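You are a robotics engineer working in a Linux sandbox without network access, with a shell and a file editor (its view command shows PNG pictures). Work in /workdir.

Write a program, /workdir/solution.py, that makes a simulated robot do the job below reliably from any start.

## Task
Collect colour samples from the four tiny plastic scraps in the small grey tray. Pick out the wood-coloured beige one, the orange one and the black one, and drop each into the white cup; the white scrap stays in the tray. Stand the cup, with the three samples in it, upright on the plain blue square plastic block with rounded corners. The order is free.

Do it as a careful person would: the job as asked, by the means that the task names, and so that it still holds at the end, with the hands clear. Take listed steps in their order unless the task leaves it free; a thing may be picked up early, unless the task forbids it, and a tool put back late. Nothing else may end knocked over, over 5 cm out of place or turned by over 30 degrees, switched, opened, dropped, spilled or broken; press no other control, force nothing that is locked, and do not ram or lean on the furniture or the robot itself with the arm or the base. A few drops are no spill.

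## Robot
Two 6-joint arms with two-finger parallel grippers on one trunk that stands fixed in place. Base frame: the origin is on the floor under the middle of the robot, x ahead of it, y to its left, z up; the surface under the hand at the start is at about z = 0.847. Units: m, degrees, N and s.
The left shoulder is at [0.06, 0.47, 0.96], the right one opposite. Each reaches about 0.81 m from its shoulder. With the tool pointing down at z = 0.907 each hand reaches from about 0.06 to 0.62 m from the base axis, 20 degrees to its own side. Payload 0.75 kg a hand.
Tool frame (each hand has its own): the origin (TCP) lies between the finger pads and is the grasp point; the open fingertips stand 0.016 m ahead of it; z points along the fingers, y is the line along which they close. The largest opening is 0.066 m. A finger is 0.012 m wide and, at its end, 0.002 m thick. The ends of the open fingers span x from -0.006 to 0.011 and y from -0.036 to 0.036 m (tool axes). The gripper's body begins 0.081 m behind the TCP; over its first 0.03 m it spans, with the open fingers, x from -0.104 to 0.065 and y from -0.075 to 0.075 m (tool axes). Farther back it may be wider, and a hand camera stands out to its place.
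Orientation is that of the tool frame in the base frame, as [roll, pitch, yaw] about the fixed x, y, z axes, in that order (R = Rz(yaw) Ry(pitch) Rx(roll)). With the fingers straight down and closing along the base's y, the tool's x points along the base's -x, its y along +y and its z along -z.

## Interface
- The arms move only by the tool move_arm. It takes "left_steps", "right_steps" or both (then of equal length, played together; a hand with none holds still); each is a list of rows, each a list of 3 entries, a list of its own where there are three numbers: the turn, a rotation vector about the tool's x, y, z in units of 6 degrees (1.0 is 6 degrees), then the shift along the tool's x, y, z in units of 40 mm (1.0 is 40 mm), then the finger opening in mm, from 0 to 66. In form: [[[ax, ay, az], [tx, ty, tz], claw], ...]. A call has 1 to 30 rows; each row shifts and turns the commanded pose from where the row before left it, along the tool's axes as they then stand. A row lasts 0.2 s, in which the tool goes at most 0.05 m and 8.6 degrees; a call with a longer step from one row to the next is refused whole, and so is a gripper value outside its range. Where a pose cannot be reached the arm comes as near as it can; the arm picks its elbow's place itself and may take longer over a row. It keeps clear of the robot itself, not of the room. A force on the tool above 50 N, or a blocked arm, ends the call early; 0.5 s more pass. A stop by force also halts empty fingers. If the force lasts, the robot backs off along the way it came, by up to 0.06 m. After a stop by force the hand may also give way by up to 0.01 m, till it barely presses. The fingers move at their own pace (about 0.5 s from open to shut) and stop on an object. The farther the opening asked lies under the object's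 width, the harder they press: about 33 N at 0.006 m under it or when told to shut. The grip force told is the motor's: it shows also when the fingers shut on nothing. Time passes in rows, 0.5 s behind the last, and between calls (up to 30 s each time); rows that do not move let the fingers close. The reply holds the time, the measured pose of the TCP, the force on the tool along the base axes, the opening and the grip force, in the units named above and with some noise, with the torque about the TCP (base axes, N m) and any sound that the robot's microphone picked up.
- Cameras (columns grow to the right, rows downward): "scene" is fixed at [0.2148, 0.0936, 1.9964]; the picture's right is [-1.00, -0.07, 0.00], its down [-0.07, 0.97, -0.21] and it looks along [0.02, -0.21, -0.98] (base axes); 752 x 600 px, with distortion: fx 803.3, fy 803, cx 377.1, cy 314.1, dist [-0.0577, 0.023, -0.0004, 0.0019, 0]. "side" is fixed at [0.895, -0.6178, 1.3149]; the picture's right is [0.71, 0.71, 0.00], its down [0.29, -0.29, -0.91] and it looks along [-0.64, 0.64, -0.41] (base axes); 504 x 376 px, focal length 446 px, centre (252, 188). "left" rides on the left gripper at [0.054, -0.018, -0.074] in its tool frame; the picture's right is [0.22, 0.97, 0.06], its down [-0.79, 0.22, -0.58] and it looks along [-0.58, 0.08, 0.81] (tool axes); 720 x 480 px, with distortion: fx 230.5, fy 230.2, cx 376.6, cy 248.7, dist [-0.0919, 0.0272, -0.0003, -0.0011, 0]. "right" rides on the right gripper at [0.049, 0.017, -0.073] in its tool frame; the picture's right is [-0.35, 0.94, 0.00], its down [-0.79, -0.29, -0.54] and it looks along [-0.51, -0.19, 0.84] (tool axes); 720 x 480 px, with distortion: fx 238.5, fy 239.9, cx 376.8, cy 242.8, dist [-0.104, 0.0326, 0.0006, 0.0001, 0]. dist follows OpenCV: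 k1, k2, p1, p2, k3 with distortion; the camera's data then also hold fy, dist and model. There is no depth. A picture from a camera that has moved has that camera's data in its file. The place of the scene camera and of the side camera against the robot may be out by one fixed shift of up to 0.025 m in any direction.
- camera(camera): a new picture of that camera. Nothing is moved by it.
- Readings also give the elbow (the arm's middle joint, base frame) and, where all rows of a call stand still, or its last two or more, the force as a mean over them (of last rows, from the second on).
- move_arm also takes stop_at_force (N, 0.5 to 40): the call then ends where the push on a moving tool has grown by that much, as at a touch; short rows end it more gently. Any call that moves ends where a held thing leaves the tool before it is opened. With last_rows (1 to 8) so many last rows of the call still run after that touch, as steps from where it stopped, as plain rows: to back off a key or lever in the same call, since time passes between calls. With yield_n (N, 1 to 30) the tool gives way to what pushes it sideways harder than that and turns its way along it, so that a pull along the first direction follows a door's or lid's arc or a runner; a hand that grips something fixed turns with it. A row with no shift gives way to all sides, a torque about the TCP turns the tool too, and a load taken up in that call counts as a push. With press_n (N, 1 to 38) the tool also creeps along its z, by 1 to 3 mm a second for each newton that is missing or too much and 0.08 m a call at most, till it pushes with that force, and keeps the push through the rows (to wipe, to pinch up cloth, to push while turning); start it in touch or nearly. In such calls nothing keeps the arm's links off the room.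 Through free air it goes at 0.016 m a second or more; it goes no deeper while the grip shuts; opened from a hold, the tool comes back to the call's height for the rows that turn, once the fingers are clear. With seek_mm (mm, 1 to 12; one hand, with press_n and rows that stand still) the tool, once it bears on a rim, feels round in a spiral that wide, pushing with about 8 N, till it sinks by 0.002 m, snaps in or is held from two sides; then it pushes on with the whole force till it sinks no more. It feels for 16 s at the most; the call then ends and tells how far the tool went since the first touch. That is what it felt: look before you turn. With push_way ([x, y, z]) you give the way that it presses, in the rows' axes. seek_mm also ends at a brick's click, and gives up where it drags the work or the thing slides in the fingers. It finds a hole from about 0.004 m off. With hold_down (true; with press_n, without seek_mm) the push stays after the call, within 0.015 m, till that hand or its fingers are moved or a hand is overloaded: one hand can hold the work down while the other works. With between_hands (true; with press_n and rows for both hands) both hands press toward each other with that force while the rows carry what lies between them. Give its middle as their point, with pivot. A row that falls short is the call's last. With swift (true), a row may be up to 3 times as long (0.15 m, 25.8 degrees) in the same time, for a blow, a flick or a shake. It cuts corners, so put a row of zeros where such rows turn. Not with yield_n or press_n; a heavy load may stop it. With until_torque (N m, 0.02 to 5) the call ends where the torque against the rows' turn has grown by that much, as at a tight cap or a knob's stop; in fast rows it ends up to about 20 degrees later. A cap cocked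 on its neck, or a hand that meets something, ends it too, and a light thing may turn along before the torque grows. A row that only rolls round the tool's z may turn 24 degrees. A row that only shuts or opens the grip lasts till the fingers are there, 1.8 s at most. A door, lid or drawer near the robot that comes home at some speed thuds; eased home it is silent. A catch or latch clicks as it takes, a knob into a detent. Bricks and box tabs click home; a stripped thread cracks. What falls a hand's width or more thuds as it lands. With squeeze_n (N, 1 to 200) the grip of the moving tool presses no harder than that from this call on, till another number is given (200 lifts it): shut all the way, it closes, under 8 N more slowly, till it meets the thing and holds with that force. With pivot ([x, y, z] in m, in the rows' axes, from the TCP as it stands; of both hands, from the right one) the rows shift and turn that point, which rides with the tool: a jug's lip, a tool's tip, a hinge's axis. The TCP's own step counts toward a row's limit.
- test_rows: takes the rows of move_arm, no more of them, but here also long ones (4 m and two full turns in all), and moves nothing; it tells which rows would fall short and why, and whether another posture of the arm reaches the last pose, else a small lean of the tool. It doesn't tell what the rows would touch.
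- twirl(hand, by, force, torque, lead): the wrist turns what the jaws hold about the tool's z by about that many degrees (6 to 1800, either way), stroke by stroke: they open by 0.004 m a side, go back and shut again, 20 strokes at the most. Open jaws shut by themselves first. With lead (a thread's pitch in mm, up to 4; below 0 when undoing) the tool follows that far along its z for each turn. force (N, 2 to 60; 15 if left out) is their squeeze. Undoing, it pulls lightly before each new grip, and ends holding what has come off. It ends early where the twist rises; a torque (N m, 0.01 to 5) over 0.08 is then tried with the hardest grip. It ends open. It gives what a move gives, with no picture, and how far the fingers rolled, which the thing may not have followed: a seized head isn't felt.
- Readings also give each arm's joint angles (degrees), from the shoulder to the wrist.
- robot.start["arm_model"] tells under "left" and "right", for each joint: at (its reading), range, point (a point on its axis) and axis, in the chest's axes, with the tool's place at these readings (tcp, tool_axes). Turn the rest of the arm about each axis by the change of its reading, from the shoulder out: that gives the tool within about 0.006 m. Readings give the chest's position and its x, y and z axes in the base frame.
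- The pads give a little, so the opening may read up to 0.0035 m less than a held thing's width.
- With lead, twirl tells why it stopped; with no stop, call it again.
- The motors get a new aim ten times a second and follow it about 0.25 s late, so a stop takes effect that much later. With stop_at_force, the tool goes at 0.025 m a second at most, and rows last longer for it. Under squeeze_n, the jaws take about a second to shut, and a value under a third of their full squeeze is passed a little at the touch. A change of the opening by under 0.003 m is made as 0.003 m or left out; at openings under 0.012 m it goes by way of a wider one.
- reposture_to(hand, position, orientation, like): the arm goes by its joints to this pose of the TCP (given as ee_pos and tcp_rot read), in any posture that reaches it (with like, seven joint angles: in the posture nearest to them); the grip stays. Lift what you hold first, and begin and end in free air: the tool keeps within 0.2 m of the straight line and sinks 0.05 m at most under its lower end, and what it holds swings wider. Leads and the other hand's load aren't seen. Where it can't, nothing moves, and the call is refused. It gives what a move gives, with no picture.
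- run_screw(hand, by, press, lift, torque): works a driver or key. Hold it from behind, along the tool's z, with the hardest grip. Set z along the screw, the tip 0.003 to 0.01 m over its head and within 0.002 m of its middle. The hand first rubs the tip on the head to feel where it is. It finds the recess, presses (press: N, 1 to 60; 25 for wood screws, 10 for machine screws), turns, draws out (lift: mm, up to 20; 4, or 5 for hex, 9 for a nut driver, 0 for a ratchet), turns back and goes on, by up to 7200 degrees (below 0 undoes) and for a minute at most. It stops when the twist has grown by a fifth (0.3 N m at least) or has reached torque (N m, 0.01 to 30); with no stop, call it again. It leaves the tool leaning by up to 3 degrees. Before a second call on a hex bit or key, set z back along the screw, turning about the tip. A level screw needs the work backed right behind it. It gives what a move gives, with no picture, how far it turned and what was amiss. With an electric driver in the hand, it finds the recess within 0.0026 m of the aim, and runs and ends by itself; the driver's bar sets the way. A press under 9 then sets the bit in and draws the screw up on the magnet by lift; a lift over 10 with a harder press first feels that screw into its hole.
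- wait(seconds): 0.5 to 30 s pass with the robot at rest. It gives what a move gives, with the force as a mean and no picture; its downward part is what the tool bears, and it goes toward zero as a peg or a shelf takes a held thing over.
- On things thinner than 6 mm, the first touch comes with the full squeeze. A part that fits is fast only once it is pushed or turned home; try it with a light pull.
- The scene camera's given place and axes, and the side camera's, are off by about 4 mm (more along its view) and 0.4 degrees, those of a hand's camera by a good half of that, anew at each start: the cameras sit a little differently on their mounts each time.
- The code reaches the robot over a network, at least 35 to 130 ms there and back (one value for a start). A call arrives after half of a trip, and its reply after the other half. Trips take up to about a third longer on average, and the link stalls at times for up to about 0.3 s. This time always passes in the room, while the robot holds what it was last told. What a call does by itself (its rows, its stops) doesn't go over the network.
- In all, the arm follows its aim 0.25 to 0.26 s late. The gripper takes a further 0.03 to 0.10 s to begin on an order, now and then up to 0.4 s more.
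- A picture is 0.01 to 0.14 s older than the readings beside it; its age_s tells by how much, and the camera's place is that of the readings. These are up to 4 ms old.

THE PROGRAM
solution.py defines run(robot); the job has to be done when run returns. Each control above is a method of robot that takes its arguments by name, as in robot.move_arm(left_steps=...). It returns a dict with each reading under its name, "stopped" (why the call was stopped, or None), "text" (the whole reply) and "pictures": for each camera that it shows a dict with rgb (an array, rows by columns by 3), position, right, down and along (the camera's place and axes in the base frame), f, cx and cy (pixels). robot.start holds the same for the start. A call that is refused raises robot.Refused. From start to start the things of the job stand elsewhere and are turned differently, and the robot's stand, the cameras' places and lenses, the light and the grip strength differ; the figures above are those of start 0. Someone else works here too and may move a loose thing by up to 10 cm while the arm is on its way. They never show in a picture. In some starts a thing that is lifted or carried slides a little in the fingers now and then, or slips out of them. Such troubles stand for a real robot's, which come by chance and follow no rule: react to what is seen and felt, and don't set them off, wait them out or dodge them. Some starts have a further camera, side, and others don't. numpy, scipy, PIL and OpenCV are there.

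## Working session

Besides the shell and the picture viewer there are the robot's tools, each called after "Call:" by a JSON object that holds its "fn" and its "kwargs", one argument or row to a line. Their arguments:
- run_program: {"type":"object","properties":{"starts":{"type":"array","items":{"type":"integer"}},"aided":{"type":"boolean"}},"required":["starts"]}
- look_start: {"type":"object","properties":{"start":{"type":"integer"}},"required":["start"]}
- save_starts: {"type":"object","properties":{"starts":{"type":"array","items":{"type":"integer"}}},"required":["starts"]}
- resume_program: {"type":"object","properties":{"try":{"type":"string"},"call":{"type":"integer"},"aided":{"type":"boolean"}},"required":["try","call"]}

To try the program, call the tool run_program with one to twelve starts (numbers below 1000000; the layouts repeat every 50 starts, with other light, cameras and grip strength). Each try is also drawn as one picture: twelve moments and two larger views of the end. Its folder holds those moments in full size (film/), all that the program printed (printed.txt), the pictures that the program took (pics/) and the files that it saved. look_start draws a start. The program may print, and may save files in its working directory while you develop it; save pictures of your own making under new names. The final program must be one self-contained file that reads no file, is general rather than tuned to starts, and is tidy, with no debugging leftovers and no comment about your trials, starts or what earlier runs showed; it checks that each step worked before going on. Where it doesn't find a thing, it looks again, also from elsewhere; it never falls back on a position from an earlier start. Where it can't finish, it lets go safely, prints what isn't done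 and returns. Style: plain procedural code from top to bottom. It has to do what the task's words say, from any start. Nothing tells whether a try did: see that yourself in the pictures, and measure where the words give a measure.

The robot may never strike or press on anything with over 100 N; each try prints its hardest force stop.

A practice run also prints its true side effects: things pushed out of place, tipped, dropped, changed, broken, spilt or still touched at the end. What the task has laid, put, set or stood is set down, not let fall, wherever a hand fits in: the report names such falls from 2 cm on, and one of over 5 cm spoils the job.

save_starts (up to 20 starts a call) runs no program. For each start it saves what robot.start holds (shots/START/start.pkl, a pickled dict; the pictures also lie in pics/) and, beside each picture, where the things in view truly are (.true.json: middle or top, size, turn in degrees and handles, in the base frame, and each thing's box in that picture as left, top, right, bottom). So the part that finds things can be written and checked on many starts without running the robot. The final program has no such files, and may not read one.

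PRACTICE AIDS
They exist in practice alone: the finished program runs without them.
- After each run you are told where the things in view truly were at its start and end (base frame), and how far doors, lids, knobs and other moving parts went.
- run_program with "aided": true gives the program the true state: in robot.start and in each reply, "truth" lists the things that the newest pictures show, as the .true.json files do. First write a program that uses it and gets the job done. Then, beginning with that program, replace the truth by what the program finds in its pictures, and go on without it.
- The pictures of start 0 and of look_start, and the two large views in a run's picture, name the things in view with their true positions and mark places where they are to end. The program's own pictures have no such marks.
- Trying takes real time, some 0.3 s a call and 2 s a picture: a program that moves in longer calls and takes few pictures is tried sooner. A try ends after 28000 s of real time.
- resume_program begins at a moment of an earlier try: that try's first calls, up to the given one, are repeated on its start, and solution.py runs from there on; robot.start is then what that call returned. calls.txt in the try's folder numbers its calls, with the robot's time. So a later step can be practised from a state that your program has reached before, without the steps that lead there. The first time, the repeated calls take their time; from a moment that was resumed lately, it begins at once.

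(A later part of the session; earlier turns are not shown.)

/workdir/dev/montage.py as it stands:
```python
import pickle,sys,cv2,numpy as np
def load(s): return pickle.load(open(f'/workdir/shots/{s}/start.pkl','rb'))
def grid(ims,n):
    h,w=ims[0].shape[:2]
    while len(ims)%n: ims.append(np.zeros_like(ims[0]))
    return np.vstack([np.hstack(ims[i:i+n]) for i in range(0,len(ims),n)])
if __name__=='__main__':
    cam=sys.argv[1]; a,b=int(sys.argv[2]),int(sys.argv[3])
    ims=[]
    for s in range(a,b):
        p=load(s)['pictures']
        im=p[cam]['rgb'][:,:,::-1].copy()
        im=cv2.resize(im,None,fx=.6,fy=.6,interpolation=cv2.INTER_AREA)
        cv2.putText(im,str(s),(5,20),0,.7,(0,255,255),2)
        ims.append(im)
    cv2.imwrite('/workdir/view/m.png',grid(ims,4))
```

View /workdir/view/m.png

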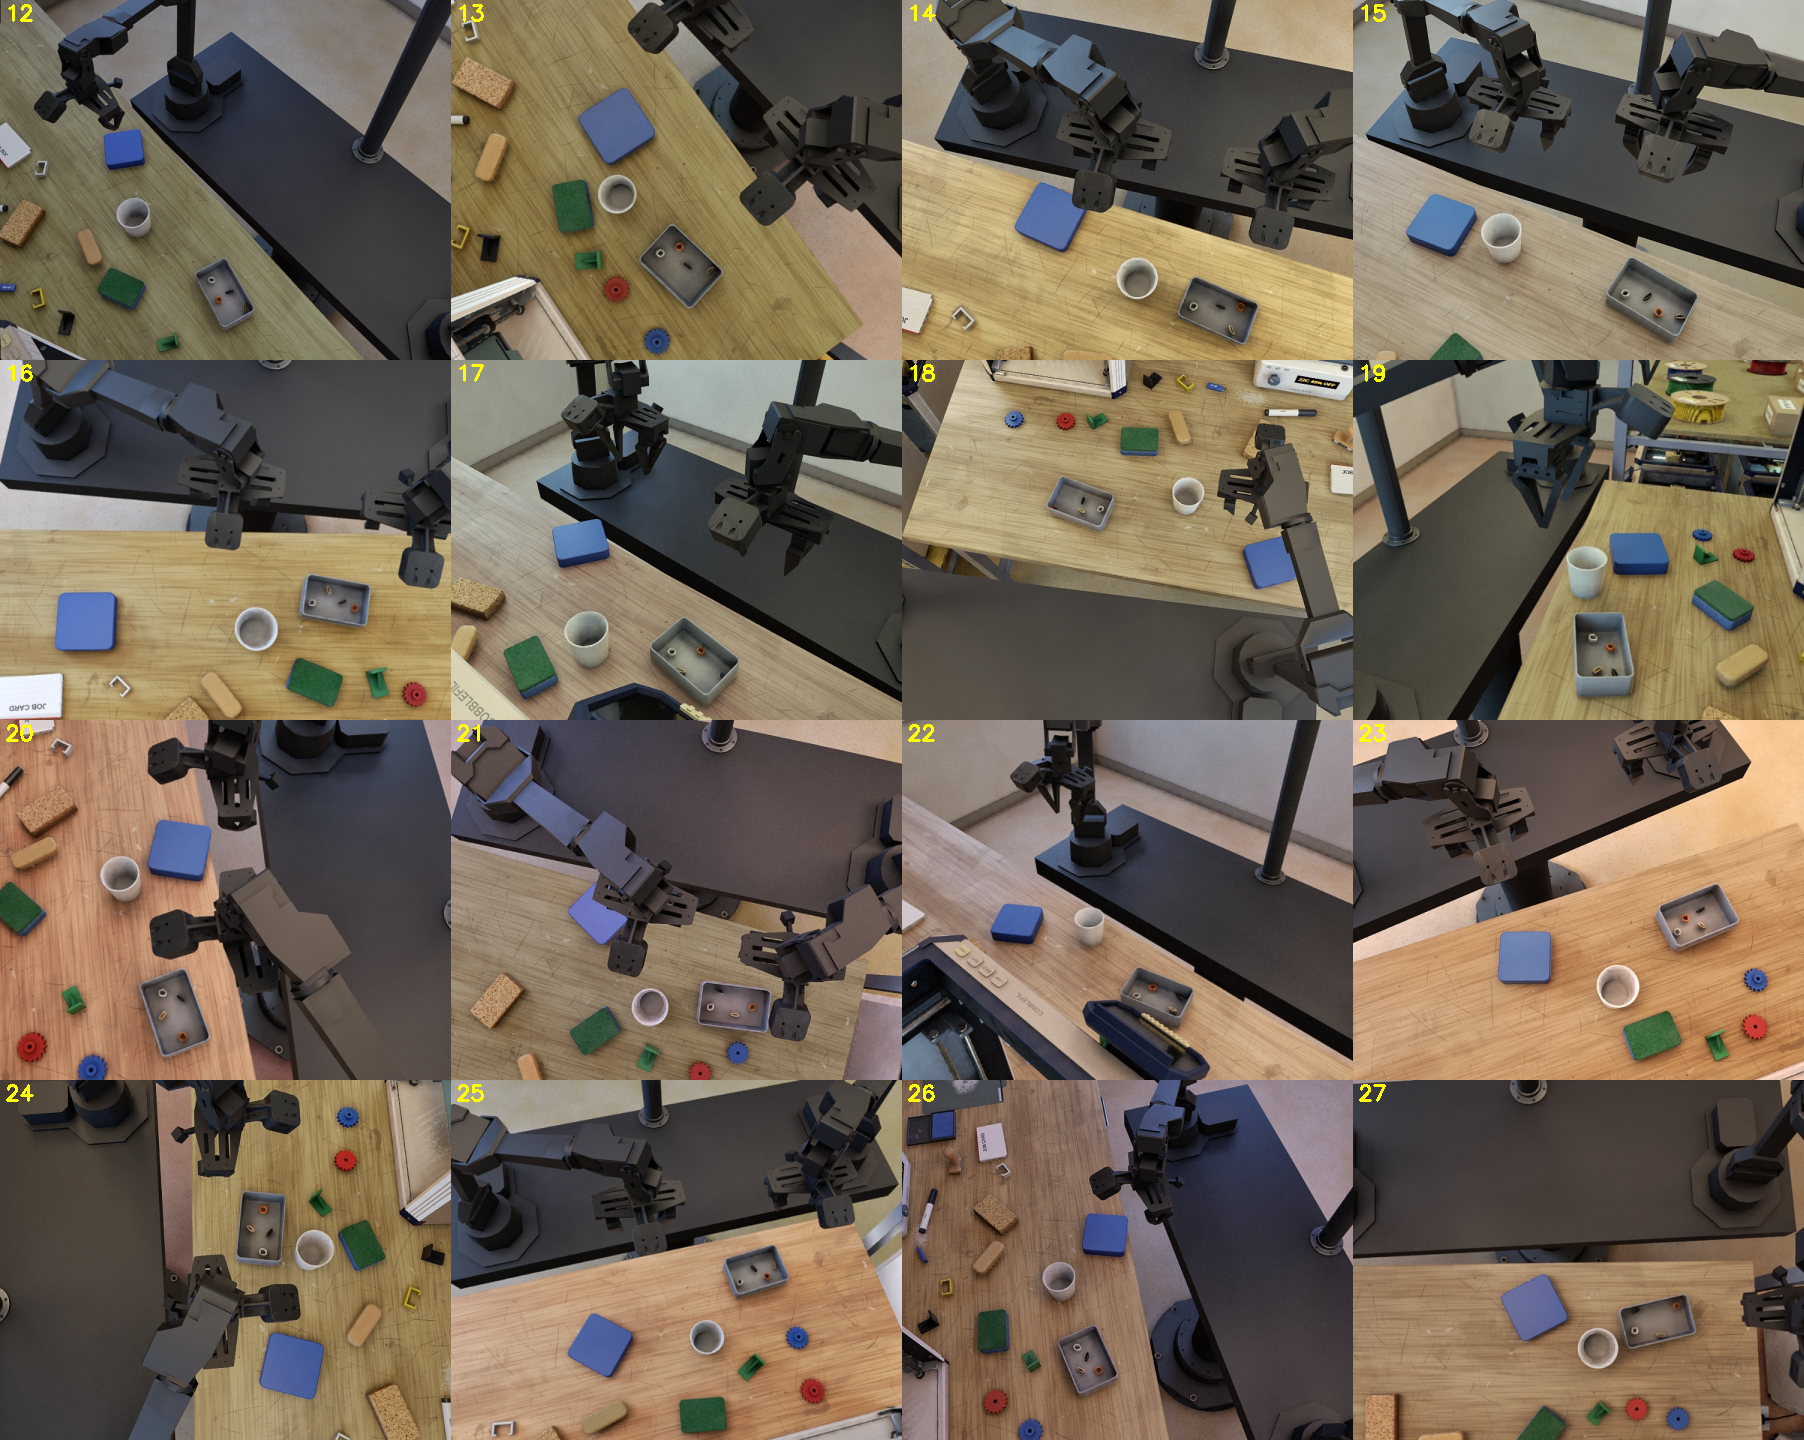

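```bash
cd /workdir && cat > dev/stats.py <<'E'
import json,pickle,os,numpy as np,glob
def truth(s):
    out=[]
    for f in glob.glob(f'/workdir/shots/{s}/pics/000_*.true.json'):
        for t in json.load(open(f))['things']:
            if 'centre' in t and not any(u['name']==t['name'] and u['centre']==t['centre'] for u in out): out.append(t)
    return out
if __name__=='__main__':
  names=set()
  for s in range(19,40):
    st=pickle.load(open(f'/workdir/shots/{s}/start.pkl','rb'))
    p=st['pictures']
    line=f"{s} side={int('side' in p)} cam={np.round(p['scene']['position'],2)} L={np.round(st['left_ee_pos'][:2],2)} R={np.round(st['right_ee_pos'][:2],2)}"
    T=truth(s)
    names|={t['name'] for t in T}
    try:
        cup=[t for t in T if t['name']=='desiccant cup'];blk=[t for t in T if t['name']=='weighing riser' and 'centre' in t]
        sc=[t for t in T if t['name']=='purge scrap']
        line+=f" cup {cup[0]['centre'][:2]} {cup[0]['size'][1]} z{cup[0]['foot_top_z'][0]} sc {np.round(np.mean([t['centre'] for t in sc],0)[:2],3)} n={len(sc)}"
        line+=f" blk {blk[0]['centre'][:2]}"
    except Exception as e: pass
    print(line)
  print(names)
E
python3 dev/stats.py
cat > dev/zoom.py <<'E'
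import sys; sys.path.insert(0,'/workdir/dev')
from montage import *
import json,os
ims=[]
for s in [0,1,2,5,7,8,9,13,14,16,20,23]:
    T=json.load(open(f'/workdir/shots/{s}/pics/000_scene.true.json'))['things']
    b=np.array([t['box'] for t in T if t['name']=='purge scrap' and 'box' in t])
    c=((b[:,:2].min(0)+b[:,2:].max(0))/2)
    im=load(s)['pictures']['scene']['rgb'][:,:,::-1]
    ims.append(cv2.resize(cv2.getRectSubPix(np.ascontiguousarray(im),(140,140),tuple(c)),None,fx=3,fy=3,interpolation=cv2.INTER_CUBIC))
cv2.imwrite('/workdir/view/m.png',grid(ims,4))
E
python3 dev/zoom.py
```

```text
19 side=1 cam=[ 0.46 -0.66  1.4 ] L=[0.3  0.47] R=[ 0.31 -0.28] cup [0.29, -0.056] 0.077 z0.846 sc [ 0.37  -0.223] n=4
20 side=1 cam=[0.32 0.25 1.74] L=[0.27 0.1 ] R=[ 0.27 -0.11] cup [0.478, -0.109] 0.071 z0.857 sc [0.397 0.144] n=4 blk [0.363, -0.178]
21 side=1 cam=[0.36 0.01 1.8 ] L=[0.31 0.17] R=[ 0.28 -0.06] cup [0.461, -0.023] 0.074 z0.844 sc [0.427 0.146] n=4 blk [0.285, -0.176]
22 side=1 cam=[0.88 0.37 1.71] L=[0.3  0.47] R=[ 0.3  -0.29] cup [0.324, -0.221] 0.07 z0.852 sc [0.364 0.025] n=4 blk [0.416, -0.388]
23 side=1 cam=[ 0.65 -0.09  1.74] L=[0.29 0.21] R=[ 0.28 -0.08] cup [0.541, 0.028] 0.076 z0.846 sc [0.48  0.239] n=4 blk [0.402, -0.105]
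24 side=1 cam=[ 0.3  -0.15  1.81] L=[0.31 0.17] R=[ 0.28 -0.08] cup [0.501, 0.05] 0.076 z0.856 sc [0.403 0.114] n=4 blk [0.435, -0.179]
25 side=1 cam=[ 0.61 -0.12  1.8 ] L=[0.3  0.19] R=[ 0.27 -0.11] cup [0.474, -0.027] 0.07 z0.856 sc [0.344 0.14 ] n=4 blk [0.427, -0.256]
26 side=1 cam=[0.48 0.43 1.93] L=[0.25 0.66] R=[ 0.28 -0.08] cup [0.496, -0.064] 0.075 z0.844 sc [0.486 0.132] n=4 blk [0.354, -0.176]
27 side=1 cam=[0.36 0.09 1.93] L=[0.35 0.41] R=[ 0.3  -0.47] cup [0.415, 0.127] 0.08 z0.855 sc [0.365 0.251] n=4
28 side=1 cam=[ 0.36 -0.    1.8 ] L=[0.31 0.17] R=[ 0.27 -0.1 ] cup [0.405, -0.05] 0.076 z0.841 sc [0.45  0.097] n=4 blk [0.42, -0.197]
29 side=1 cam=[0.77 0.15 1.64] L=[0.27 0.1 ] R=[ 0.32 -0.16] cup [0.406, 0.037] 0.07 z0.84 sc [ 0.462 -0.118] n=4 blk [0.367, 0.279]
30 side=1 cam=[ 0.38 -0.31  1.83] L=[0.28 0.08] R=[ 0.29 -0.2 ] cup [0.47, -0.077] 0.072 z0.854 sc [0.347 0.014] n=4 blk [0.317, -0.39]
31 side=1 cam=[0.62 0.11 1.77] L=[0.3  0.18] R=[ 0.28 -0.09] cup [0.561, -0.022] 0.076 z0.841 sc [0.432 0.146] n=4 blk [0.499, -0.264]
32 side=1 cam=[0.54 0.11 1.82] L=[0.32 0.27] R=[ 0.28 -0.08] cup [0.45, 0.005] 0.074 z0.854 sc [0.381 0.236] n=4 blk [0.438, -0.186]
33 side=1 cam=[ 0.5  -0.29  1.87] L=[0.32 0.27] R=[ 0.3  -0.47] cup [0.422, 0.024] 0.078 z0.854 sc [0.396 0.199] n=4 blk [0.34, -0.193]
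34 side=1 cam=[0.66 0.29 1.78] L=[0.31 0.38] R=[ 0.3  -0.47] cup [0.315, 0.141] 0.07 z0.855 sc [0.353 0.318] n=4 blk [0.311, -0.136]
35 side=1 cam=[0.51 0.2  1.8 ] L=[0.27 0.12] R=[ 0.26 -0.13] cup [0.427, 0.056] 0.07 z0.854 sc [ 0.416 -0.173] n=4 blk [0.377, 0.302]
36 side=1 cam=[0.56 0.02 1.81] L=[0.36 0.26] R=[ 0.28 -0.07] cup [0.493, 0.067] 0.074 z0.843 sc [0.431 0.18 ] n=4 blk [0.457, -0.175]
37 side=1 cam=[ 0.32 -0.1   1.8 ] L=[0.31 0.17] R=[ 0.27 -0.09] cup [0.534, -0.037] 0.073 z0.841 sc [0.454 0.112] n=4 blk [0.489, -0.178]
38 side=1 cam=[ 0.44 -0.01  1.85] L=[0.3  0.19] R=[ 0.28 -0.09] cup [0.495, 0.054] 0.069 z0.843 sc [0.413 0.204] n=4 blk [0.454, -0.232]
39 side=1 cam=[0.78 0.2  1.56] L=[0.29 0.06] R=[ 0.31 -0.28] cup [0.438, -0.13] 0.07 z0.848 sc [0.386 0.023] n=4 blk [0.333, -0.451]
{'weighing riser', 'printed gear', 'job card', 'printer nine screen', 'scrap tray', 'pad of job cards', 'filament spool', 'purge scrap', 'printed clip', 'sponge', 'nail brush', 'printed bracket', 'desiccant cup', 'sanding block'}
```

View /workdir/view/m.png

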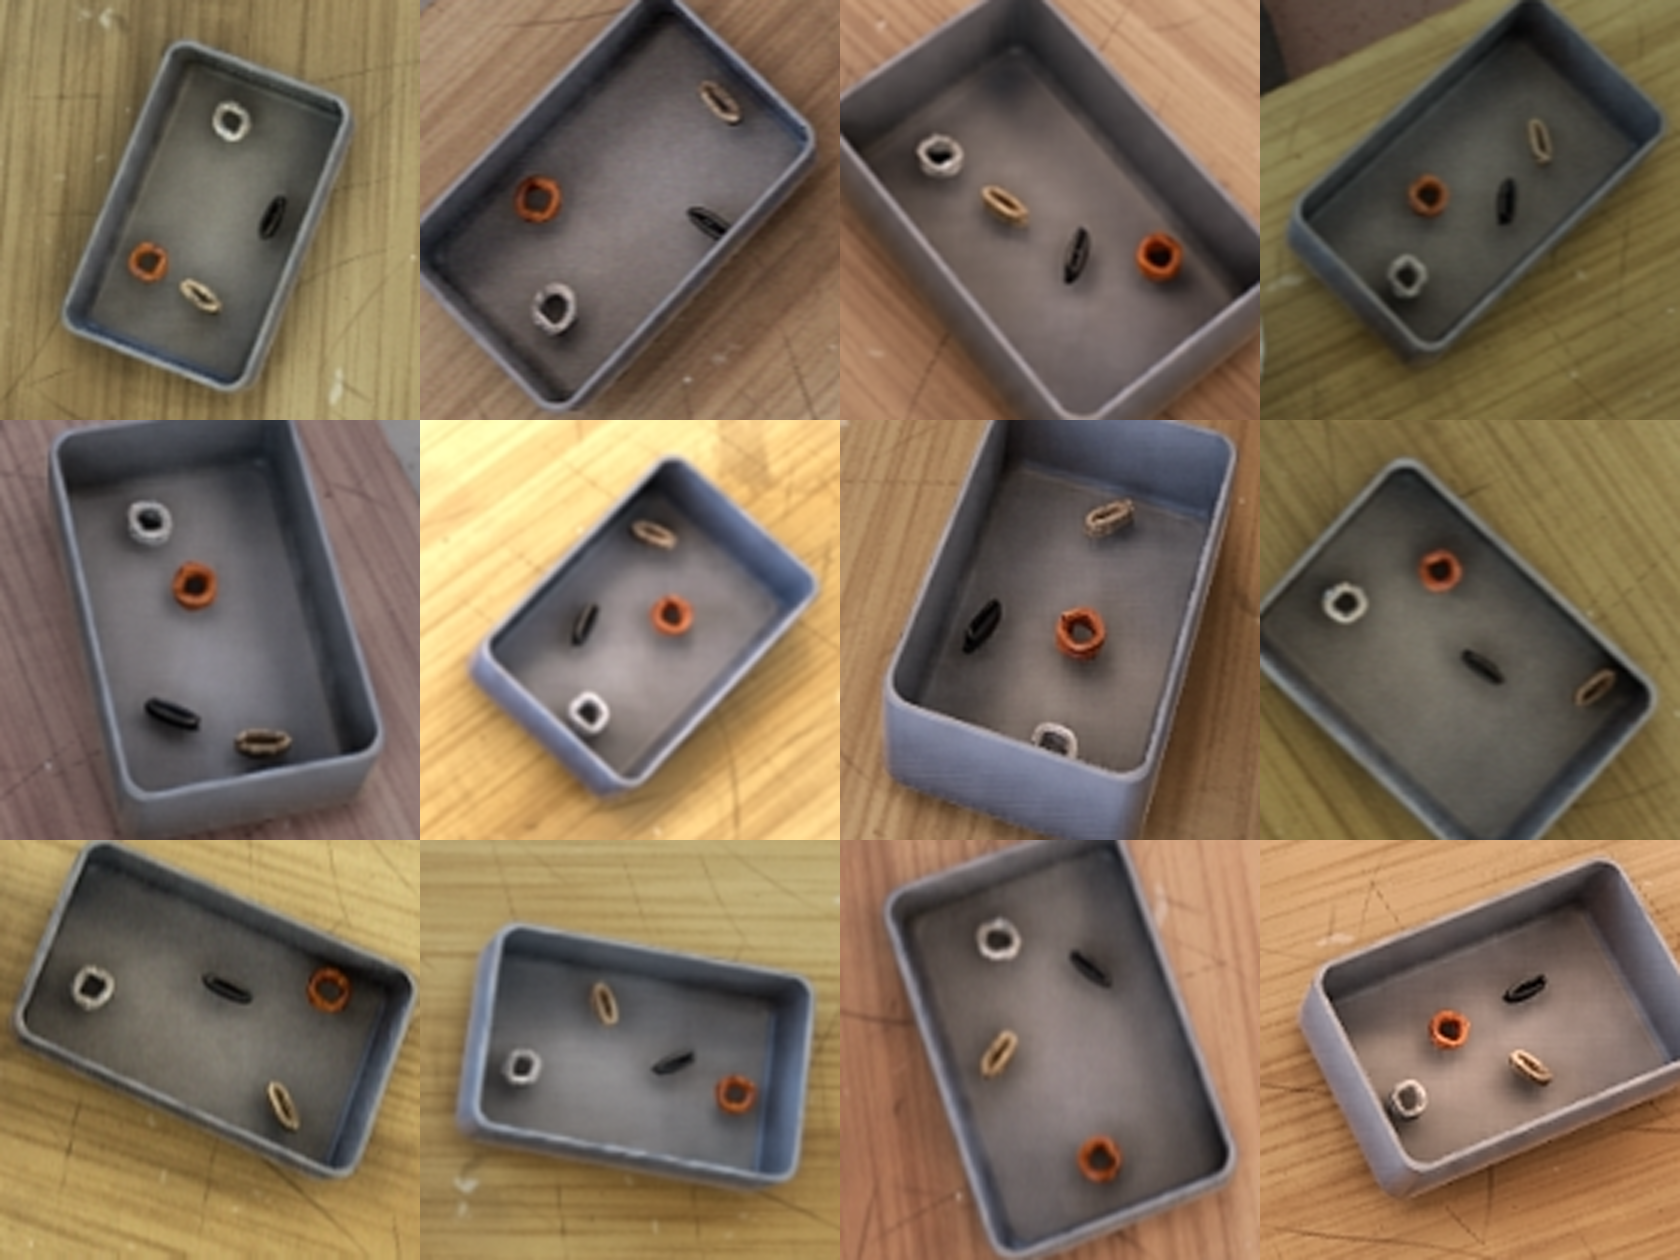

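```bash
cd /workdir && python3 -c "
import sys; sys.path.insert(0,'dev')
from stats import *
for s in range(40):
    for t in truth(s):
        if t['name'] in ('scrap tray','printer nine screen'): print(s,{k:v for k,v in t.items() if k!='box'})
for s in (1,2,5):
    for t in truth(s):
        if t['name']=='purge scrap': print(s,t)
" | cut -c1-200; cat shots/11/pics/000_left.json; echo; python3 -c "
import pickle,numpy as np
from scipy.spatial.transform import Rotation as Ro
np.set_printoptions(precision=3,suppress=True,linewidth=200)
for s in range(12):
    st=pickle.load(open(f'/workdir/shots/{s}/start.pkl','rb'))
    for h in ('left','right'):
        p=st['pictures'][h]; R=Ro.from_euler('xyz',st[h+'_tcp_rot'],degrees=True).as_matrix()
        print(s,h,R.T@(p['position']-st[h+'_ee_pos']),R.T@p['right'],R.T@p['along'],p['f'],p['cx'],p['cy'],p['rgb'].shape,p['dist'][:2])
"
```

```text
1 {'name': 'scrap tray', 'centre': [0.354, -0.262, 0.873], 'size': [0.137, 0.088, 0.046], 'yaw': -86.0, 'tilt': 0, 'foot_top_z': [0.85, 0.896]}
2 {'name': 'scrap tray', 'centre': [0.436, 0.122, 0.871], 'size': [0.144, 0.096, 0.047], 'yaw': -103.0, 'tilt': 0, 'foot_top_z': [0.847, 0.894]}
3 {'name': 'scrap tray', 'centre': [0.311, 0.195, 0.872], 'size': [0.134, 0.083, 0.045], 'yaw': -93.0, 'tilt': 0, 'foot_top_z': [0.849, 0.894]}
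4 {'name': 'scrap tray', 'centre': [0.358, 0.068, 0.878], 'size': [0.134, 0.089, 0.048], 'yaw': -104.0, 'tilt': 0, 'foot_top_z': [0.854, 0.902]}
5 {'name': 'scrap tray', 'centre': [0.379, 0.112, 0.867], 'size': [0.149, 0.085, 0.044], 'yaw': -68.0, 'tilt': 0, 'foot_top_z': [0.845, 0.889]}
6 {'name': 'scrap tray', 'centre': [0.385, 0.14, 0.881], 'size': [0.151, 0.083, 0.048], 'yaw': -65.0, 'tilt': 0, 'foot_top_z': [0.857, 0.905]}
7 {'name': 'scrap tray', 'centre': [0.343, 0.113, 0.868], 'size': [0.139, 0.09, 0.048], 'yaw': -96.0, 'tilt': 0, 'foot_top_z': [0.844, 0.892]}
8 {'name': 'scrap tray', 'centre': [0.463, 0.192, 0.873], 'size': [0.133, 0.092, 0.042], 'yaw': -87.0, 'tilt': 0, 'foot_top_z': [0.851, 0.894]}
9 {'name': 'scrap tray', 'centre': [0.365, -0.166, 0.877], 'size': [0.135, 0.084, 0.048], 'yaw': -97.0, 'tilt': 0, 'foot_top_z': [0.853, 0.901]}
10 {'name': 'scrap tray', 'centre': [0.391, 0.016, 0.867], 'size': [0.132, 0.095, 0.044], 'yaw': -93.0, 'tilt': 0, 'foot_top_z': [0.846, 0.889]}
12 {'name': 'printer nine screen', 'centre': [0.671, 0.194, 1.312], 'handles': [[0.641, 0.196, 1.282]], 'moves': 'turns', 'axis': [0.05, 1.0, 0.0], 'pivot': [0.688, 0.193, 1.289], 'now': -0.0, 'shut_o
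13 {'name': 'scrap tray', 'centre': [0.539, 0.181, 0.881], 'size': [0.135, 0.097, 0.044], 'yaw': -85.0, 'tilt': 0, 'foot_top_z': [0.859, 0.903]}
14 {'name': 'scrap tray', 'centre': [0.419, 0.114, 0.875], 'size': [0.14, 0.085, 0.042], 'yaw': -101.0, 'tilt': 0, 'foot_top_z': [0.855, 0.896]}
15 {'name': 'scrap tray', 'centre': [0.355, 0.159, 0.871], 'size': [0.144, 0.092, 0.046], 'yaw': -103.0, 'tilt': 0, 'foot_top_z': [0.848, 0.894]}
16 {'name': 'scrap tray', 'centre': [0.39, 0.153, 0.866], 'size': [0.13, 0.085, 0.047], 'yaw': -95.0, 'tilt': 0, 'foot_top_z': [0.843, 0.89]}
17 {'name': 'scrap tray', 'centre': [0.379, 0.126, 0.874], 'size': [0.137, 0.095, 0.044], 'yaw': -95.0, 'tilt': 0, 'foot_top_z': [0.852, 0.896]}
17 {'name': 'printer nine screen', 'centre': [0.652, 0.31, 1.31], 'handles': [[0.622, 0.308, 1.279]], 'moves': 'turns', 'axis': [-0.05, 1.0, 0.0], 'pivot': [0.67, 0.311, 1.286], 'now': -0.0, 'shut_ope
18 {'name': 'scrap tray', 'centre': [0.377, -0.016, 0.873], 'size': [0.142, 0.089, 0.047], 'yaw': -104.0, 'tilt': 0, 'foot_top_z': [0.85, 0.897]}
19 {'name': 'scrap tray', 'centre': [0.366, -0.227, 0.87], 'size': [0.136, 0.086, 0.048], 'yaw': 110.0, 'tilt': 0, 'foot_top_z': [0.846, 0.894]}
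19 {'name': 'printer nine screen', 'centre': [0.643, 0.302, 1.303], 'handles': [[0.613, 0.3, 1.273]], 'moves': 'turns', 'axis': [-0.07, 1.0, 0.0], 'pivot': [0.661, 0.303, 1.28], 'now': -0.0, 'shut_ope
20 {'name': 'scrap tray', 'centre': [0.391, 0.15, 0.878], 'size': [0.137, 0.091, 0.042], 'yaw': -74.0, 'tilt': 0, 'foot_top_z': [0.857, 0.899]}
21 {'name': 'scrap tray', 'centre': [0.426, 0.152, 0.868], 'size': [0.15, 0.092, 0.048], 'yaw': -85.0, 'tilt': 0, 'foot_top_z': [0.844, 0.892]}
22 {'name': 'scrap tray', 'centre': [0.376, 0.025, 0.874], 'size': [0.14, 0.085, 0.044], 'yaw': -77.0, 'tilt': 0, 'foot_top_z': [0.851, 0.896]}
23 {'name': 'scrap tray', 'centre': [0.479, 0.247, 0.87], 'size': [0.143, 0.095, 0.049], 'yaw': -93.0, 'tilt': 0, 'foot_top_z': [0.846, 0.894]}
24 {'name': 'scrap tray', 'centre': [0.4, 0.115, 0.88], 'size': [0.151, 0.097, 0.048], 'yaw': -100.0, 'tilt': 0, 'foot_top_z': [0.856, 0.905]}
25 {'name': 'scrap tray', 'centre': [0.342, 0.13, 0.876], 'size': [0.131, 0.094, 0.042], 'yaw': -86.0, 'tilt': 0, 'foot_top_z': [0.856, 0.897]}
26 {'name': 'scrap tray', 'centre': [0.481, 0.135, 0.867], 'size': [0.133, 0.097, 0.046], 'yaw': -82.0, 'tilt': 0, 'foot_top_z': [0.844, 0.889]}
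27 {'name': 'scrap tray', 'centre': [0.366, 0.257, 0.878], 'size': [0.151, 0.088, 0.047], 'yaw': -80.0, 'tilt': 0, 'foot_top_z': [0.855, 0.902]}
27 {'name': 'printer nine screen', 'centre': [0.67, 0.283, 1.312], 'handles': [[0.64, 0.284, 1.282]], 'moves': 'turns', 'axis': [0.04, 1.0, 0.0], 'pivot': [0.688, 0.282, 1.289], 'now': -0.0, 'shut_ope
28 {'name': 'scrap tray', 'centre': [0.451, 0.099, 0.863], 'size': [0.134, 0.091, 0.044], 'yaw': -91.0, 'tilt': 0, 'foot_top_z': [0.841, 0.886]}
29 {'name': 'scrap tray', 'centre': [0.469, -0.119, 0.861], 'size': [0.14, 0.094, 0.042], 'yaw': 2.0, 'tilt': 0, 'foot_top_z': [0.84, 0.882]}
30 {'name': 'scrap tray', 'centre': [0.351, 0.015, 0.876], 'size': [0.132, 0.09, 0.045], 'yaw': -97.0, 'tilt': 0, 'foot_top_z': [0.854, 0.899]}
31 {'name': 'scrap tray', 'centre': [0.435, 0.139, 0.862], 'size': [0.133, 0.093, 0.042], 'yaw': -89.0, 'tilt': 0, 'foot_top_z': [0.841, 0.883]}
32 {'name': 'scrap tray', 'centre': [0.39, 0.241, 0.876], 'size': [0.144, 0.094, 0.043], 'yaw': -89.0, 'tilt': 0, 'foot_top_z': [0.854, 0.898]}
33 {'name': 'scrap tray', 'centre': [0.389, 0.201, 0.877], 'size': [0.147, 0.085, 0.046], 'yaw': -96.0, 'tilt': 0, 'foot_top_z': [0.854, 0.9]}
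33 {'name': 'printer nine screen', 'centre': [0.681, 0.287, 1.311], 'handles': [[0.651, 0.288, 1.281]], 'moves': 'turns', 'axis': [0.02, 1.0, 0.0], 'pivot': [0.699, 0.287, 1.288], 'now': -0.0, 'shut_o
34 {'name': 'scrap tray', 'centre': [0.355, 0.318, 0.877], 'size': [0.13, 0.091, 0.044], 'yaw': -72.0, 'tilt': 0, 'foot_top_z': [0.855, 0.899]}
35 {'name': 'scrap tray', 'centre': [0.421, -0.181, 0.877], 'size': [0.136, 0.084, 0.046], 'yaw': -80.0, 'tilt': 0, 'foot_top_z': [0.854, 0.9]}
36 {'name': 'scrap tray', 'centre': [0.44, 0.187, 0.864], 'size': [0.143, 0.09, 0.043], 'yaw': -113.0, 'tilt': 0, 'foot_top_z': [0.843, 0.886]}
36 {'name': 'printer nine screen', 'centre': [0.728, 0.244, 1.3], 'handles': [[0.698, 0.246, 1.269]], 'moves': 'turns', 'axis': [0.08, 1.0, 0.0], 'pivot': [0.745, 0.242, 1.277], 'now': -0.0, 'shut_ope
37 {'name': 'scrap tray', 'centre': [0.453, 0.116, 0.861], 'size': [0.148, 0.085, 0.042], 'yaw': -98.0, 'tilt': 0, 'foot_top_z': [0.841, 0.882]}
38 {'name': 'scrap tray', 'centre': [0.423, 0.206, 0.866], 'size': [0.134, 0.092, 0.045], 'yaw': -88.0, 'tilt': 0, 'foot_top_z': [0.843, 0.888]}
39 {'name': 'scrap tray', 'centre': [0.382, 0.029, 0.869], 'size': [0.151, 0.097, 0.042], 'yaw': -96.0, 'tilt': 0, 'foot_top_z': [0.848, 0.89]}
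1 {'name': 'purge scrap', 'centre': [0.351, -0.21, 0.86], 'size': [0.017, 0.017, 0.013], 'yaw': -42.0, 'tilt': 0, 'foot_top_z': [0.854, 0.866], 'box': [246, 312, 259, 322]}
1 {'name': 'purge scrap', 'centre': [0.332, -0.284, 0.86], 'size': [0.017, 0.017, 0.013], 'yaw': 113.0, 'tilt': 0, 'foot_top_z': [0.854, 0.866], 'box': [208, 332, 219, 339]}
1 {'name': 'purge scrap', 'centre': [0.384, -0.242, 0.86], 'size': [0.017, 0.017, 0.013], 'yaw': -29.0, 'tilt': 0, 'foot_top_z': [0.854, 0.866]}
1 {'name': 'purge scrap', 'centre': [0.367, -0.305, 0.86], 'size': [0.017, 0.017, 0.013], 'yaw': -86.0, 'tilt': 0, 'foot_top_z': [0.854, 0.866]}
2 {'name': 'purge scrap', 'centre': [0.436, 0.105, 0.857], 'size': [0.015, 0.015, 0.011], 'yaw': 49.0, 'tilt': 0, 'foot_top_z': [0.851, 0.862], 'box': [366, 151, 375, 159]}
2 {'name': 'purge scrap', 'centre': [0.416, 0.159, 0.857], 'size': [0.015, 0.015, 0.011], 'yaw': -169.0, 'tilt': 0, 'foot_top_z': [0.851, 0.862], 'box': [380, 126, 389, 134]}
2 {'name': 'purge scrap', 'centre': [0.434, 0.136, 0.857], 'size': [0.015, 0.015, 0.011], 'yaw': -22.0, 'tilt': 0, 'foot_top_z': [0.851, 0.862], 'box': [377, 141, 387, 148]}
2 {'name': 'purge scrap', 'centre': [0.436, 0.074, 0.857], 'size': [0.015, 0.015, 0.011], 'yaw': -103.0, 'tilt': 0, 'foot_top_z': [0.851, 0.862], 'box': [355, 160, 363, 169]}
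5 {'name': 'purge scrap', 'centre': [0.37, 0.149, 0.855], 'size': [0.016, 0.016, 0.012], 'yaw': -53.0, 'tilt': 0, 'foot_top_z': [0.849, 0.862], 'box': [357, 240, 364, 247]}
5 {'name': 'purge scrap', 'centre': [0.376, 0.094, 0.855], 'size': [0.016, 0.016, 0.012], 'yaw': -66.0, 'tilt': 0, 'foot_top_z': [0.849, 0.862], 'box': [333, 248, 342, 256]}
5 {'name': 'purge scrap', 'centre': [0.39, 0.125, 0.855], 'size': [0.016, 0.016, 0.012], 'yaw': -74.0, 'tilt': 0, 'foot_top_z': [0.849, 0.862]}
5 {'name': 'purge scrap', 'centre': [0.406, 0.071, 0.855], 'size': [0.016, 0.016, 0.012], 'yaw': -68.0, 'tilt': 0, 'foot_top_z': [0.849, 0.862]}
{"position": [0.2317, 0.0463, 1.1936], "right": [-0.2693, 0.9603, 0.0732], "down": [0.8074, 0.1838, 0.5606], "along": [0.5249, 0.21, -0.8249], "f": 186.6, "cx": 351.2, "cy": 243.8, "fy": 186.2, "dist": [-0.0384, 0.0111, 0.0008, 0.0006, 0], "model": "radial", "age_s": 0.038}
0 left [ 0.054 -0.017 -0.074] [0.223 0.973 0.06 ] [-0.578  0.082  0.812] 230.5 376.6 248.7 (480, 720, 3) [-0.092  0.027]
0 right [ 0.048  0.018 -0.074] [-0.349  0.937 -0.003] [-0.51  -0.187  0.84 ] 238.5 376.8 242.8 (480, 720, 3) [-0.104  0.033]
1 left [ 0.05  -0.012 -0.074] [ 0.187  0.979 -0.081] [-0.525  0.169  0.834] 213.5 363.3 249.4 (480, 720, 3) [-0.035  0.019]
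1 right [ 0.052  0.009 -0.07 ] [-0.175  0.984 -0.02 ] [-0.535 -0.079  0.841] 241.0 368.9 233.9 (480, 720, 3) [-0.11   0.034]
2 left [ 0.049 -0.016 -0.073] [0.238 0.971 0.035] [-0.528  0.099  0.844] 212.1 338.4 243.1 (480, 720, 3) [-0.106  0.018]
2 right [ 0.055  0.018 -0.075] [-0.243  0.967 -0.073] [-0.563 -0.079  0.822] 190.3 360.9 232.2 (480, 720, 3) [-0.044  0.005]
3 left [ 0.049 -0.007 -0.073] [ 0.165  0.985 -0.042] [-0.579  0.131  0.805] 206.9 368.6 234.9 (480, 720, 3) [-0.058  0.018]
3 right [ 0.052  0.012 -0.07 ] [-0.325  0.945 -0.034] [-0.617 -0.185  0.765] 228.4 340.4 233.9 (480, 720, 3) [-0.075  0.024]
4 left [ 0.045 -0.013 -0.073] [ 0.193  0.981 -0.002] [-0.579  0.116  0.807] 209.4 370.4 238.5 (480, 720, 3) [-0.094  0.02 ]
4 right [ 0.049  0.013 -0.07 ] [-0.25   0.966 -0.07 ] [-0.634 -0.109  0.765] 226.7 363.5 237.2 (480, 720, 3) [-0.102  0.029]
5 left [ 0.046 -0.014 -0.07 ] [ 0.288  0.957 -0.048] [-0.625  0.225  0.748] 222.3 381.6 240.3 (480, 720, 3) [-0.082  0.01 ]
5 right [ 0.052  0.009 -0.075] [-0.23   0.969  0.09 ] [-0.579 -0.21   0.788] 199.2 350.8 225.6 (480, 720, 3) [-0.058  0.015]
6 left [ 0.054 -0.012 -0.075] [ 0.289  0.957 -0.008] [-0.575  0.18   0.798] 209.1 358.9 229.4 (480, 720, 3) [-0.067  0.011]
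6 right [ 0.046  0.019 -0.074] [-0.341  0.94  -0.009] [-0.595 -0.209  0.776] 232.5 356.8 237.4 (480, 720, 3) [-0.079  0.03 ]
7 left [ 0.049 -0.012 -0.074] [ 0.215  0.973 -0.083] [-0.529  0.187  0.828] 225.7 357.2 247.6 (480, 720, 3) [-0.089  0.028]
7 right [ 0.051  0.014 -0.074] [-0.24   0.971 -0.021] [-0.514 -0.109  0.851] 230.3 361.6 228.5 (480, 720, 3) [-0.083  0.029]
8 left [ 0.049 -0.014 -0.07 ] [ 0.304  0.953 -0.005] [-0.628  0.205  0.75 ] 239.3 369.0 237.5 (480, 720, 3) [-0.081  0.008]
8 right [ 0.057  0.015 -0.075] [-0.311  0.95  -0.006] [-0.626 -0.2    0.754] 221.6 360.6 238.3 (480, 720, 3) [-0.108  0.027]
9 left [ 0.048 -0.016 -0.074] [0.287 0.953 0.097] [-0.554  0.082  0.829] 233.7 362.4 251.2 (480, 720, 3) [-0.064  0.01 ]
9 right [ 0.051  0.018 -0.069] [-0.328  0.944  0.022] [-0.597 -0.225  0.77 ] 206.0 359.3 243.1 (480, 720, 3) [-0.083  0.02 ]
10 left [ 0.045 -0.01  -0.071] [0.311 0.95  0.006] [-0.595  0.19   0.781] 197.1 376.0 237.1 (480, 720, 3) [-0.052  0.011]
10 right [ 0.052  0.016 -0.075] [-0.203  0.979 -0.012] [-0.607 -0.116  0.786] 209.3 364.4 240.7 (480, 720, 3) [-0.039  0.018]
11 left [ 0.053 -0.011 -0.072] [ 0.27   0.961 -0.06 ] [-0.529  0.2    0.825] 186.6 351.2 243.8 (480, 720, 3) [-0.038  0.011]
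11 right [ 0.052  0.011 -0.07 ] [-0.232  0.968  0.098] [-0.602 -0.222  0.767] 195.9 358.0 245.7 (480, 720, 3) [-0.087  0.015]
```

```bash
cd /workdir && python3 dev/montage.py right 0 12
```

```text
(no output)
```

View /workdir/view/m.png

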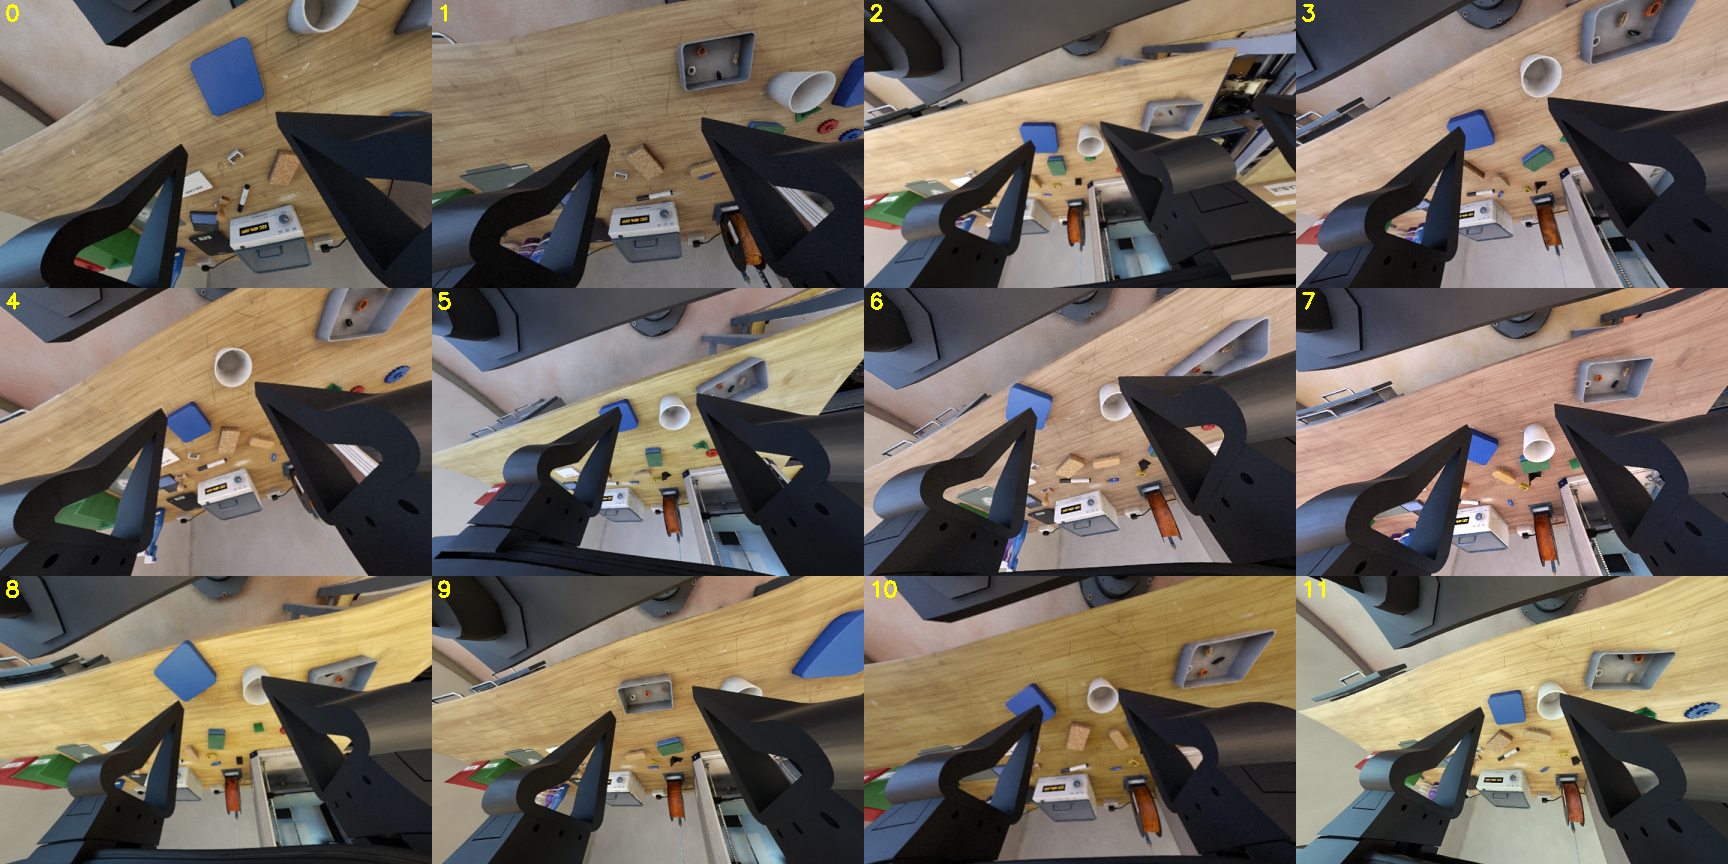

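```bash
cd /workdir && cat > dev/geo.py <<'E'
import numpy as np, cv2
from scipy.spatial.transform import Rotation as Ro
def Kof(p): return np.array([[p['f'],0,p['cx']],[0,p.get('fy',p['f']),p['cy']],[0,0,1.]])
def Dof(p): return np.array(p.get('dist',np.zeros(5)),float)
def Rof(p): return np.array([p['right'],p['down'],p['along']],float)
def proj(p,X,R=None,C=None):
    R=Rof(p) if R is None else R; C=np.array(p['position']) if C is None else C
    Y=(np.asarray(X,float).reshape(-1,3)-C)@R.T
    return cv2.projectPoints(Y,np.zeros(3),np.zeros(3),Kof(p),Dof(p))[0].reshape(-1,2)
E
cat > dev/camerr.py <<'E'
import sys; sys.path.insert(0,'/workdir/dev')
from geo import *; from montage import load
import json,os
from scipy.optimize import least_squares
np.set_printoptions(precision=1,suppress=True,linewidth=200)
for s in range(40):
    st=load(s); line=f'{s:2d}'
    for c in ('scene','side','left','right'):
        f=f'/workdir/shots/{s}/pics/000_{c}.true.json'
        if not os.path.exists(f): continue
        p=st['pictures'][c]
        T=[t for t in json.load(open(f))['things'] if 'box' in t and t['name'] in ('purge scrap','printed gear','printed clip')]
        H,W=p['rgb'].shape[:2]
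        T=[t for t in T if t['box'][0]>0 and t['box'][1]>0 and t['box'][2]<W and t['box'][3]<H]
        if not T: line+=f' | {c} -'; continue
        X=np.array([t['centre'] for t in T]); b=np.array([t['box'] for t in T]); u=(b[:,:2]+b[:,2:])/2
        d=u-proj(p,X)
        line+=f' | {c} {np.median(d,0)} n{len(T)}'
    print(line)
E
python3 dev/camerr.py
```

```text
 0 | scene [-4.2 -2.9] n6 | side [ 1.8 -4.4] n3 | left [-2.7  5.5] n2 | right [9.2 3.3] n1
 1 | scene [-4.1 -0.8] n6 | side [-0.2 -6.2] n4 | left [-17.1   5.3] n5 | right [-7.3  6.3] n6
 2 | scene [0.8 4.2] n5 | side [ 7.7 -0.7] n5 | left [12.  -2.2] n4 | right [ 14.7 -13.6] n3
 3 | scene [  0.6 -12.8] n5 | side [  0.5 -12.6] n3 | left [-9.4 -5. ] n6 | right [ 3.6 -8.3] n3
 4 | scene [-9.9  1. ] n4 | side [ 1.9 -4.5] n1 | left [-2.3 -4.6] n3 | right [ -3.7 -29.5] n2
 5 | scene [-1.5 -6. ] n5 | side [-0.8 -5.9] n3 | left [ 10.7 -11.3] n5 | right [-16.6   1.9] n3
 6 | scene [ 7.1 -1.5] n6 | side - | left [ -5.2 -15.8] n6 | right [-13.6  -2.5] n4
 7 | scene [-9.  -6.7] n5 | side [ 5.7 -6.9] n2 | left [-1.8 13.7] n5 | right [-1.8 -0.3] n4
 8 | scene [-0.9  0.4] n4 | side [ 0.9 -6.7] n2 | left [4.3 1.8] n3 | right [ 4.4 -7. ] n3
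 9 | scene [-8.4 -2.8] n6 | side [-0.6 -6.7] n2 | left [-4.4  5. ] n4 | right [ 1.  -5.9] n3
10 | scene [ 6.8 -5.1] n5 | side [-7.6 -7.6] n2 | left - | right [8.7 3.3] n5
11
12 | scene [-5.1 -1.2] n4 | side [-3.7 -3.1] n2 | left [-27.3 -15.8] n1 | right [-2.5  8. ] n1
13 | scene [-1.4  8.6] n5 | side [-5.6 -4.1] n4 | left [-8.6 -9. ] n3 | right -
14 | scene [14.5  0. ] n4 | side [-1.6 -7.2] n2 | left [ 2.3 -1.1] n3 | right -
15 | scene [-1.2  3.7] n4 | side [-2.6 -5. ] n4 | left [6.4 8.3] n5 | right [1.1 9. ] n4
16 | scene [-3.6 -6.9] n6 | side [ 4.  -7.8] n3 | left [-0.9  7.9] n5 | right [ 1.7 -3.9] n5
17 | scene [ 1.6 -2.9] n4 | side [-4.1 -7.1] n3 | left [-9.8 -2.9] n6 | right [  3.2 -10.4] n6
18 | scene [-8.  -9.2] n5 | side [ 2.8 -9.1] n3 | left [22.6 -6. ] n1 | right [32.1 -7.6] n2
19 | scene [  0.9 -14.2] n5 | side [ 2.4 -5.8] n3 | left [  2.9 -14.5] n1 | right [3.2 7.3] n5
20 | scene [  3.9 -14.6] n4 | side [  2.4 -11.7] n3 | left [-9.5  8.7] n5 | right [10.7 -5.4] n5
21 | scene [7.5 2.4] n5 | side [-2.8 -2.3] n5 | left [-2.8  3.4] n5 | right [-7.3 -9.8] n2
22 | scene [-6.7 -4.9] n4 | side - | left - | right [ 13.9 -16.7] n3
23 | scene [ 6.6 -7.8] n4 | side [ 5.3 -5.9] n4 | left [6.7 8.1] n4 | right [ 6.1 -2.6] n3
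24 | scene [ 8.6 -4.4] n5 | side [ 3.2 -3.7] n3 | left [ 2.1 10. ] n6 | right [ 7.  13.2] n3
25 | scene [ 4.  -8.8] n6 | side [ 5.4 -6.4] n1 | left [ 9.3 -3.4] n6 | right [27.3 -8.8] n5
26 | scene [-9.9  1.8] n4 | side [ 4.  -2.2] n1 | left - | right -
27 | scene [ 4.9 -2.5] n6 | side [  5.2 -10. ] n2 | left [10.3  0.3] n5 | right [-0.   0.6] n1
28 | scene [6.7 0.1] n5 | side [ 2.9 -8.5] n4 | left [-9.7  6.5] n1 | right [-2.4 15.1] n1
29 | scene [-9.7 -6.1] n4 | side [-1.3 -3.6] n5 | left [-12.9  -5.5] n4 | right [8.6 2.7] n4
30 | scene [-5.  -5.2] n6 | side [-5.5 -9.3] n1 | left [24.1  9.1] n6 | right [ 20.8 -29. ] n4
31 | scene [1.3 4.5] n4 | side [ 5.5 -6.3] n3 | left [10.8  3.8] n5 | right [28.  -3.7] n2
32 | scene [3.5 1. ] n4 | side [-5.4 -4.3] n3 | left [-11.   -9.8] n5 | right [24.6 -8.2] n3
33 | scene [-9.2 -5.1] n6 | side [ 1.4 -8.6] n4 | left [-6.1 -7.1] n6 | right [ 8.  -1.2] n1
34 | scene [-0.3  0.7] n4 | side [-1.  -5.1] n6 | left [1.4 7.1] n5 | right [ 4.7 -2.7] n1
35 | scene [-1.6 -1.3] n4 | side [ 3.  -6.2] n4 | left [ 8.9 -4.1] n4 | right [-0.5 -9.9] n3
36 | scene [11.1 -4.5] n4 | side [ 4.9 -5.8] n4 | left [-11.9  -2.2] n5 | right [-5.9  3.8] n3
37 | scene [-3.2 -7.6] n5 | side [ 3.7 -8.9] n5 | left [-12.   -7.3] n1 | right -
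38 | scene [ 3. -5.] n5 | side [  0.5 -12.3] n3 | left [-7.8 -1.2] n3 | right [3.7 0.2] n3
39 | scene [ -3.2 -10.9] n4 | side [ -5.7 -13.9] n3 | left [10.2  6.3] n6 | right [ -1.3 -16.9] n4
```

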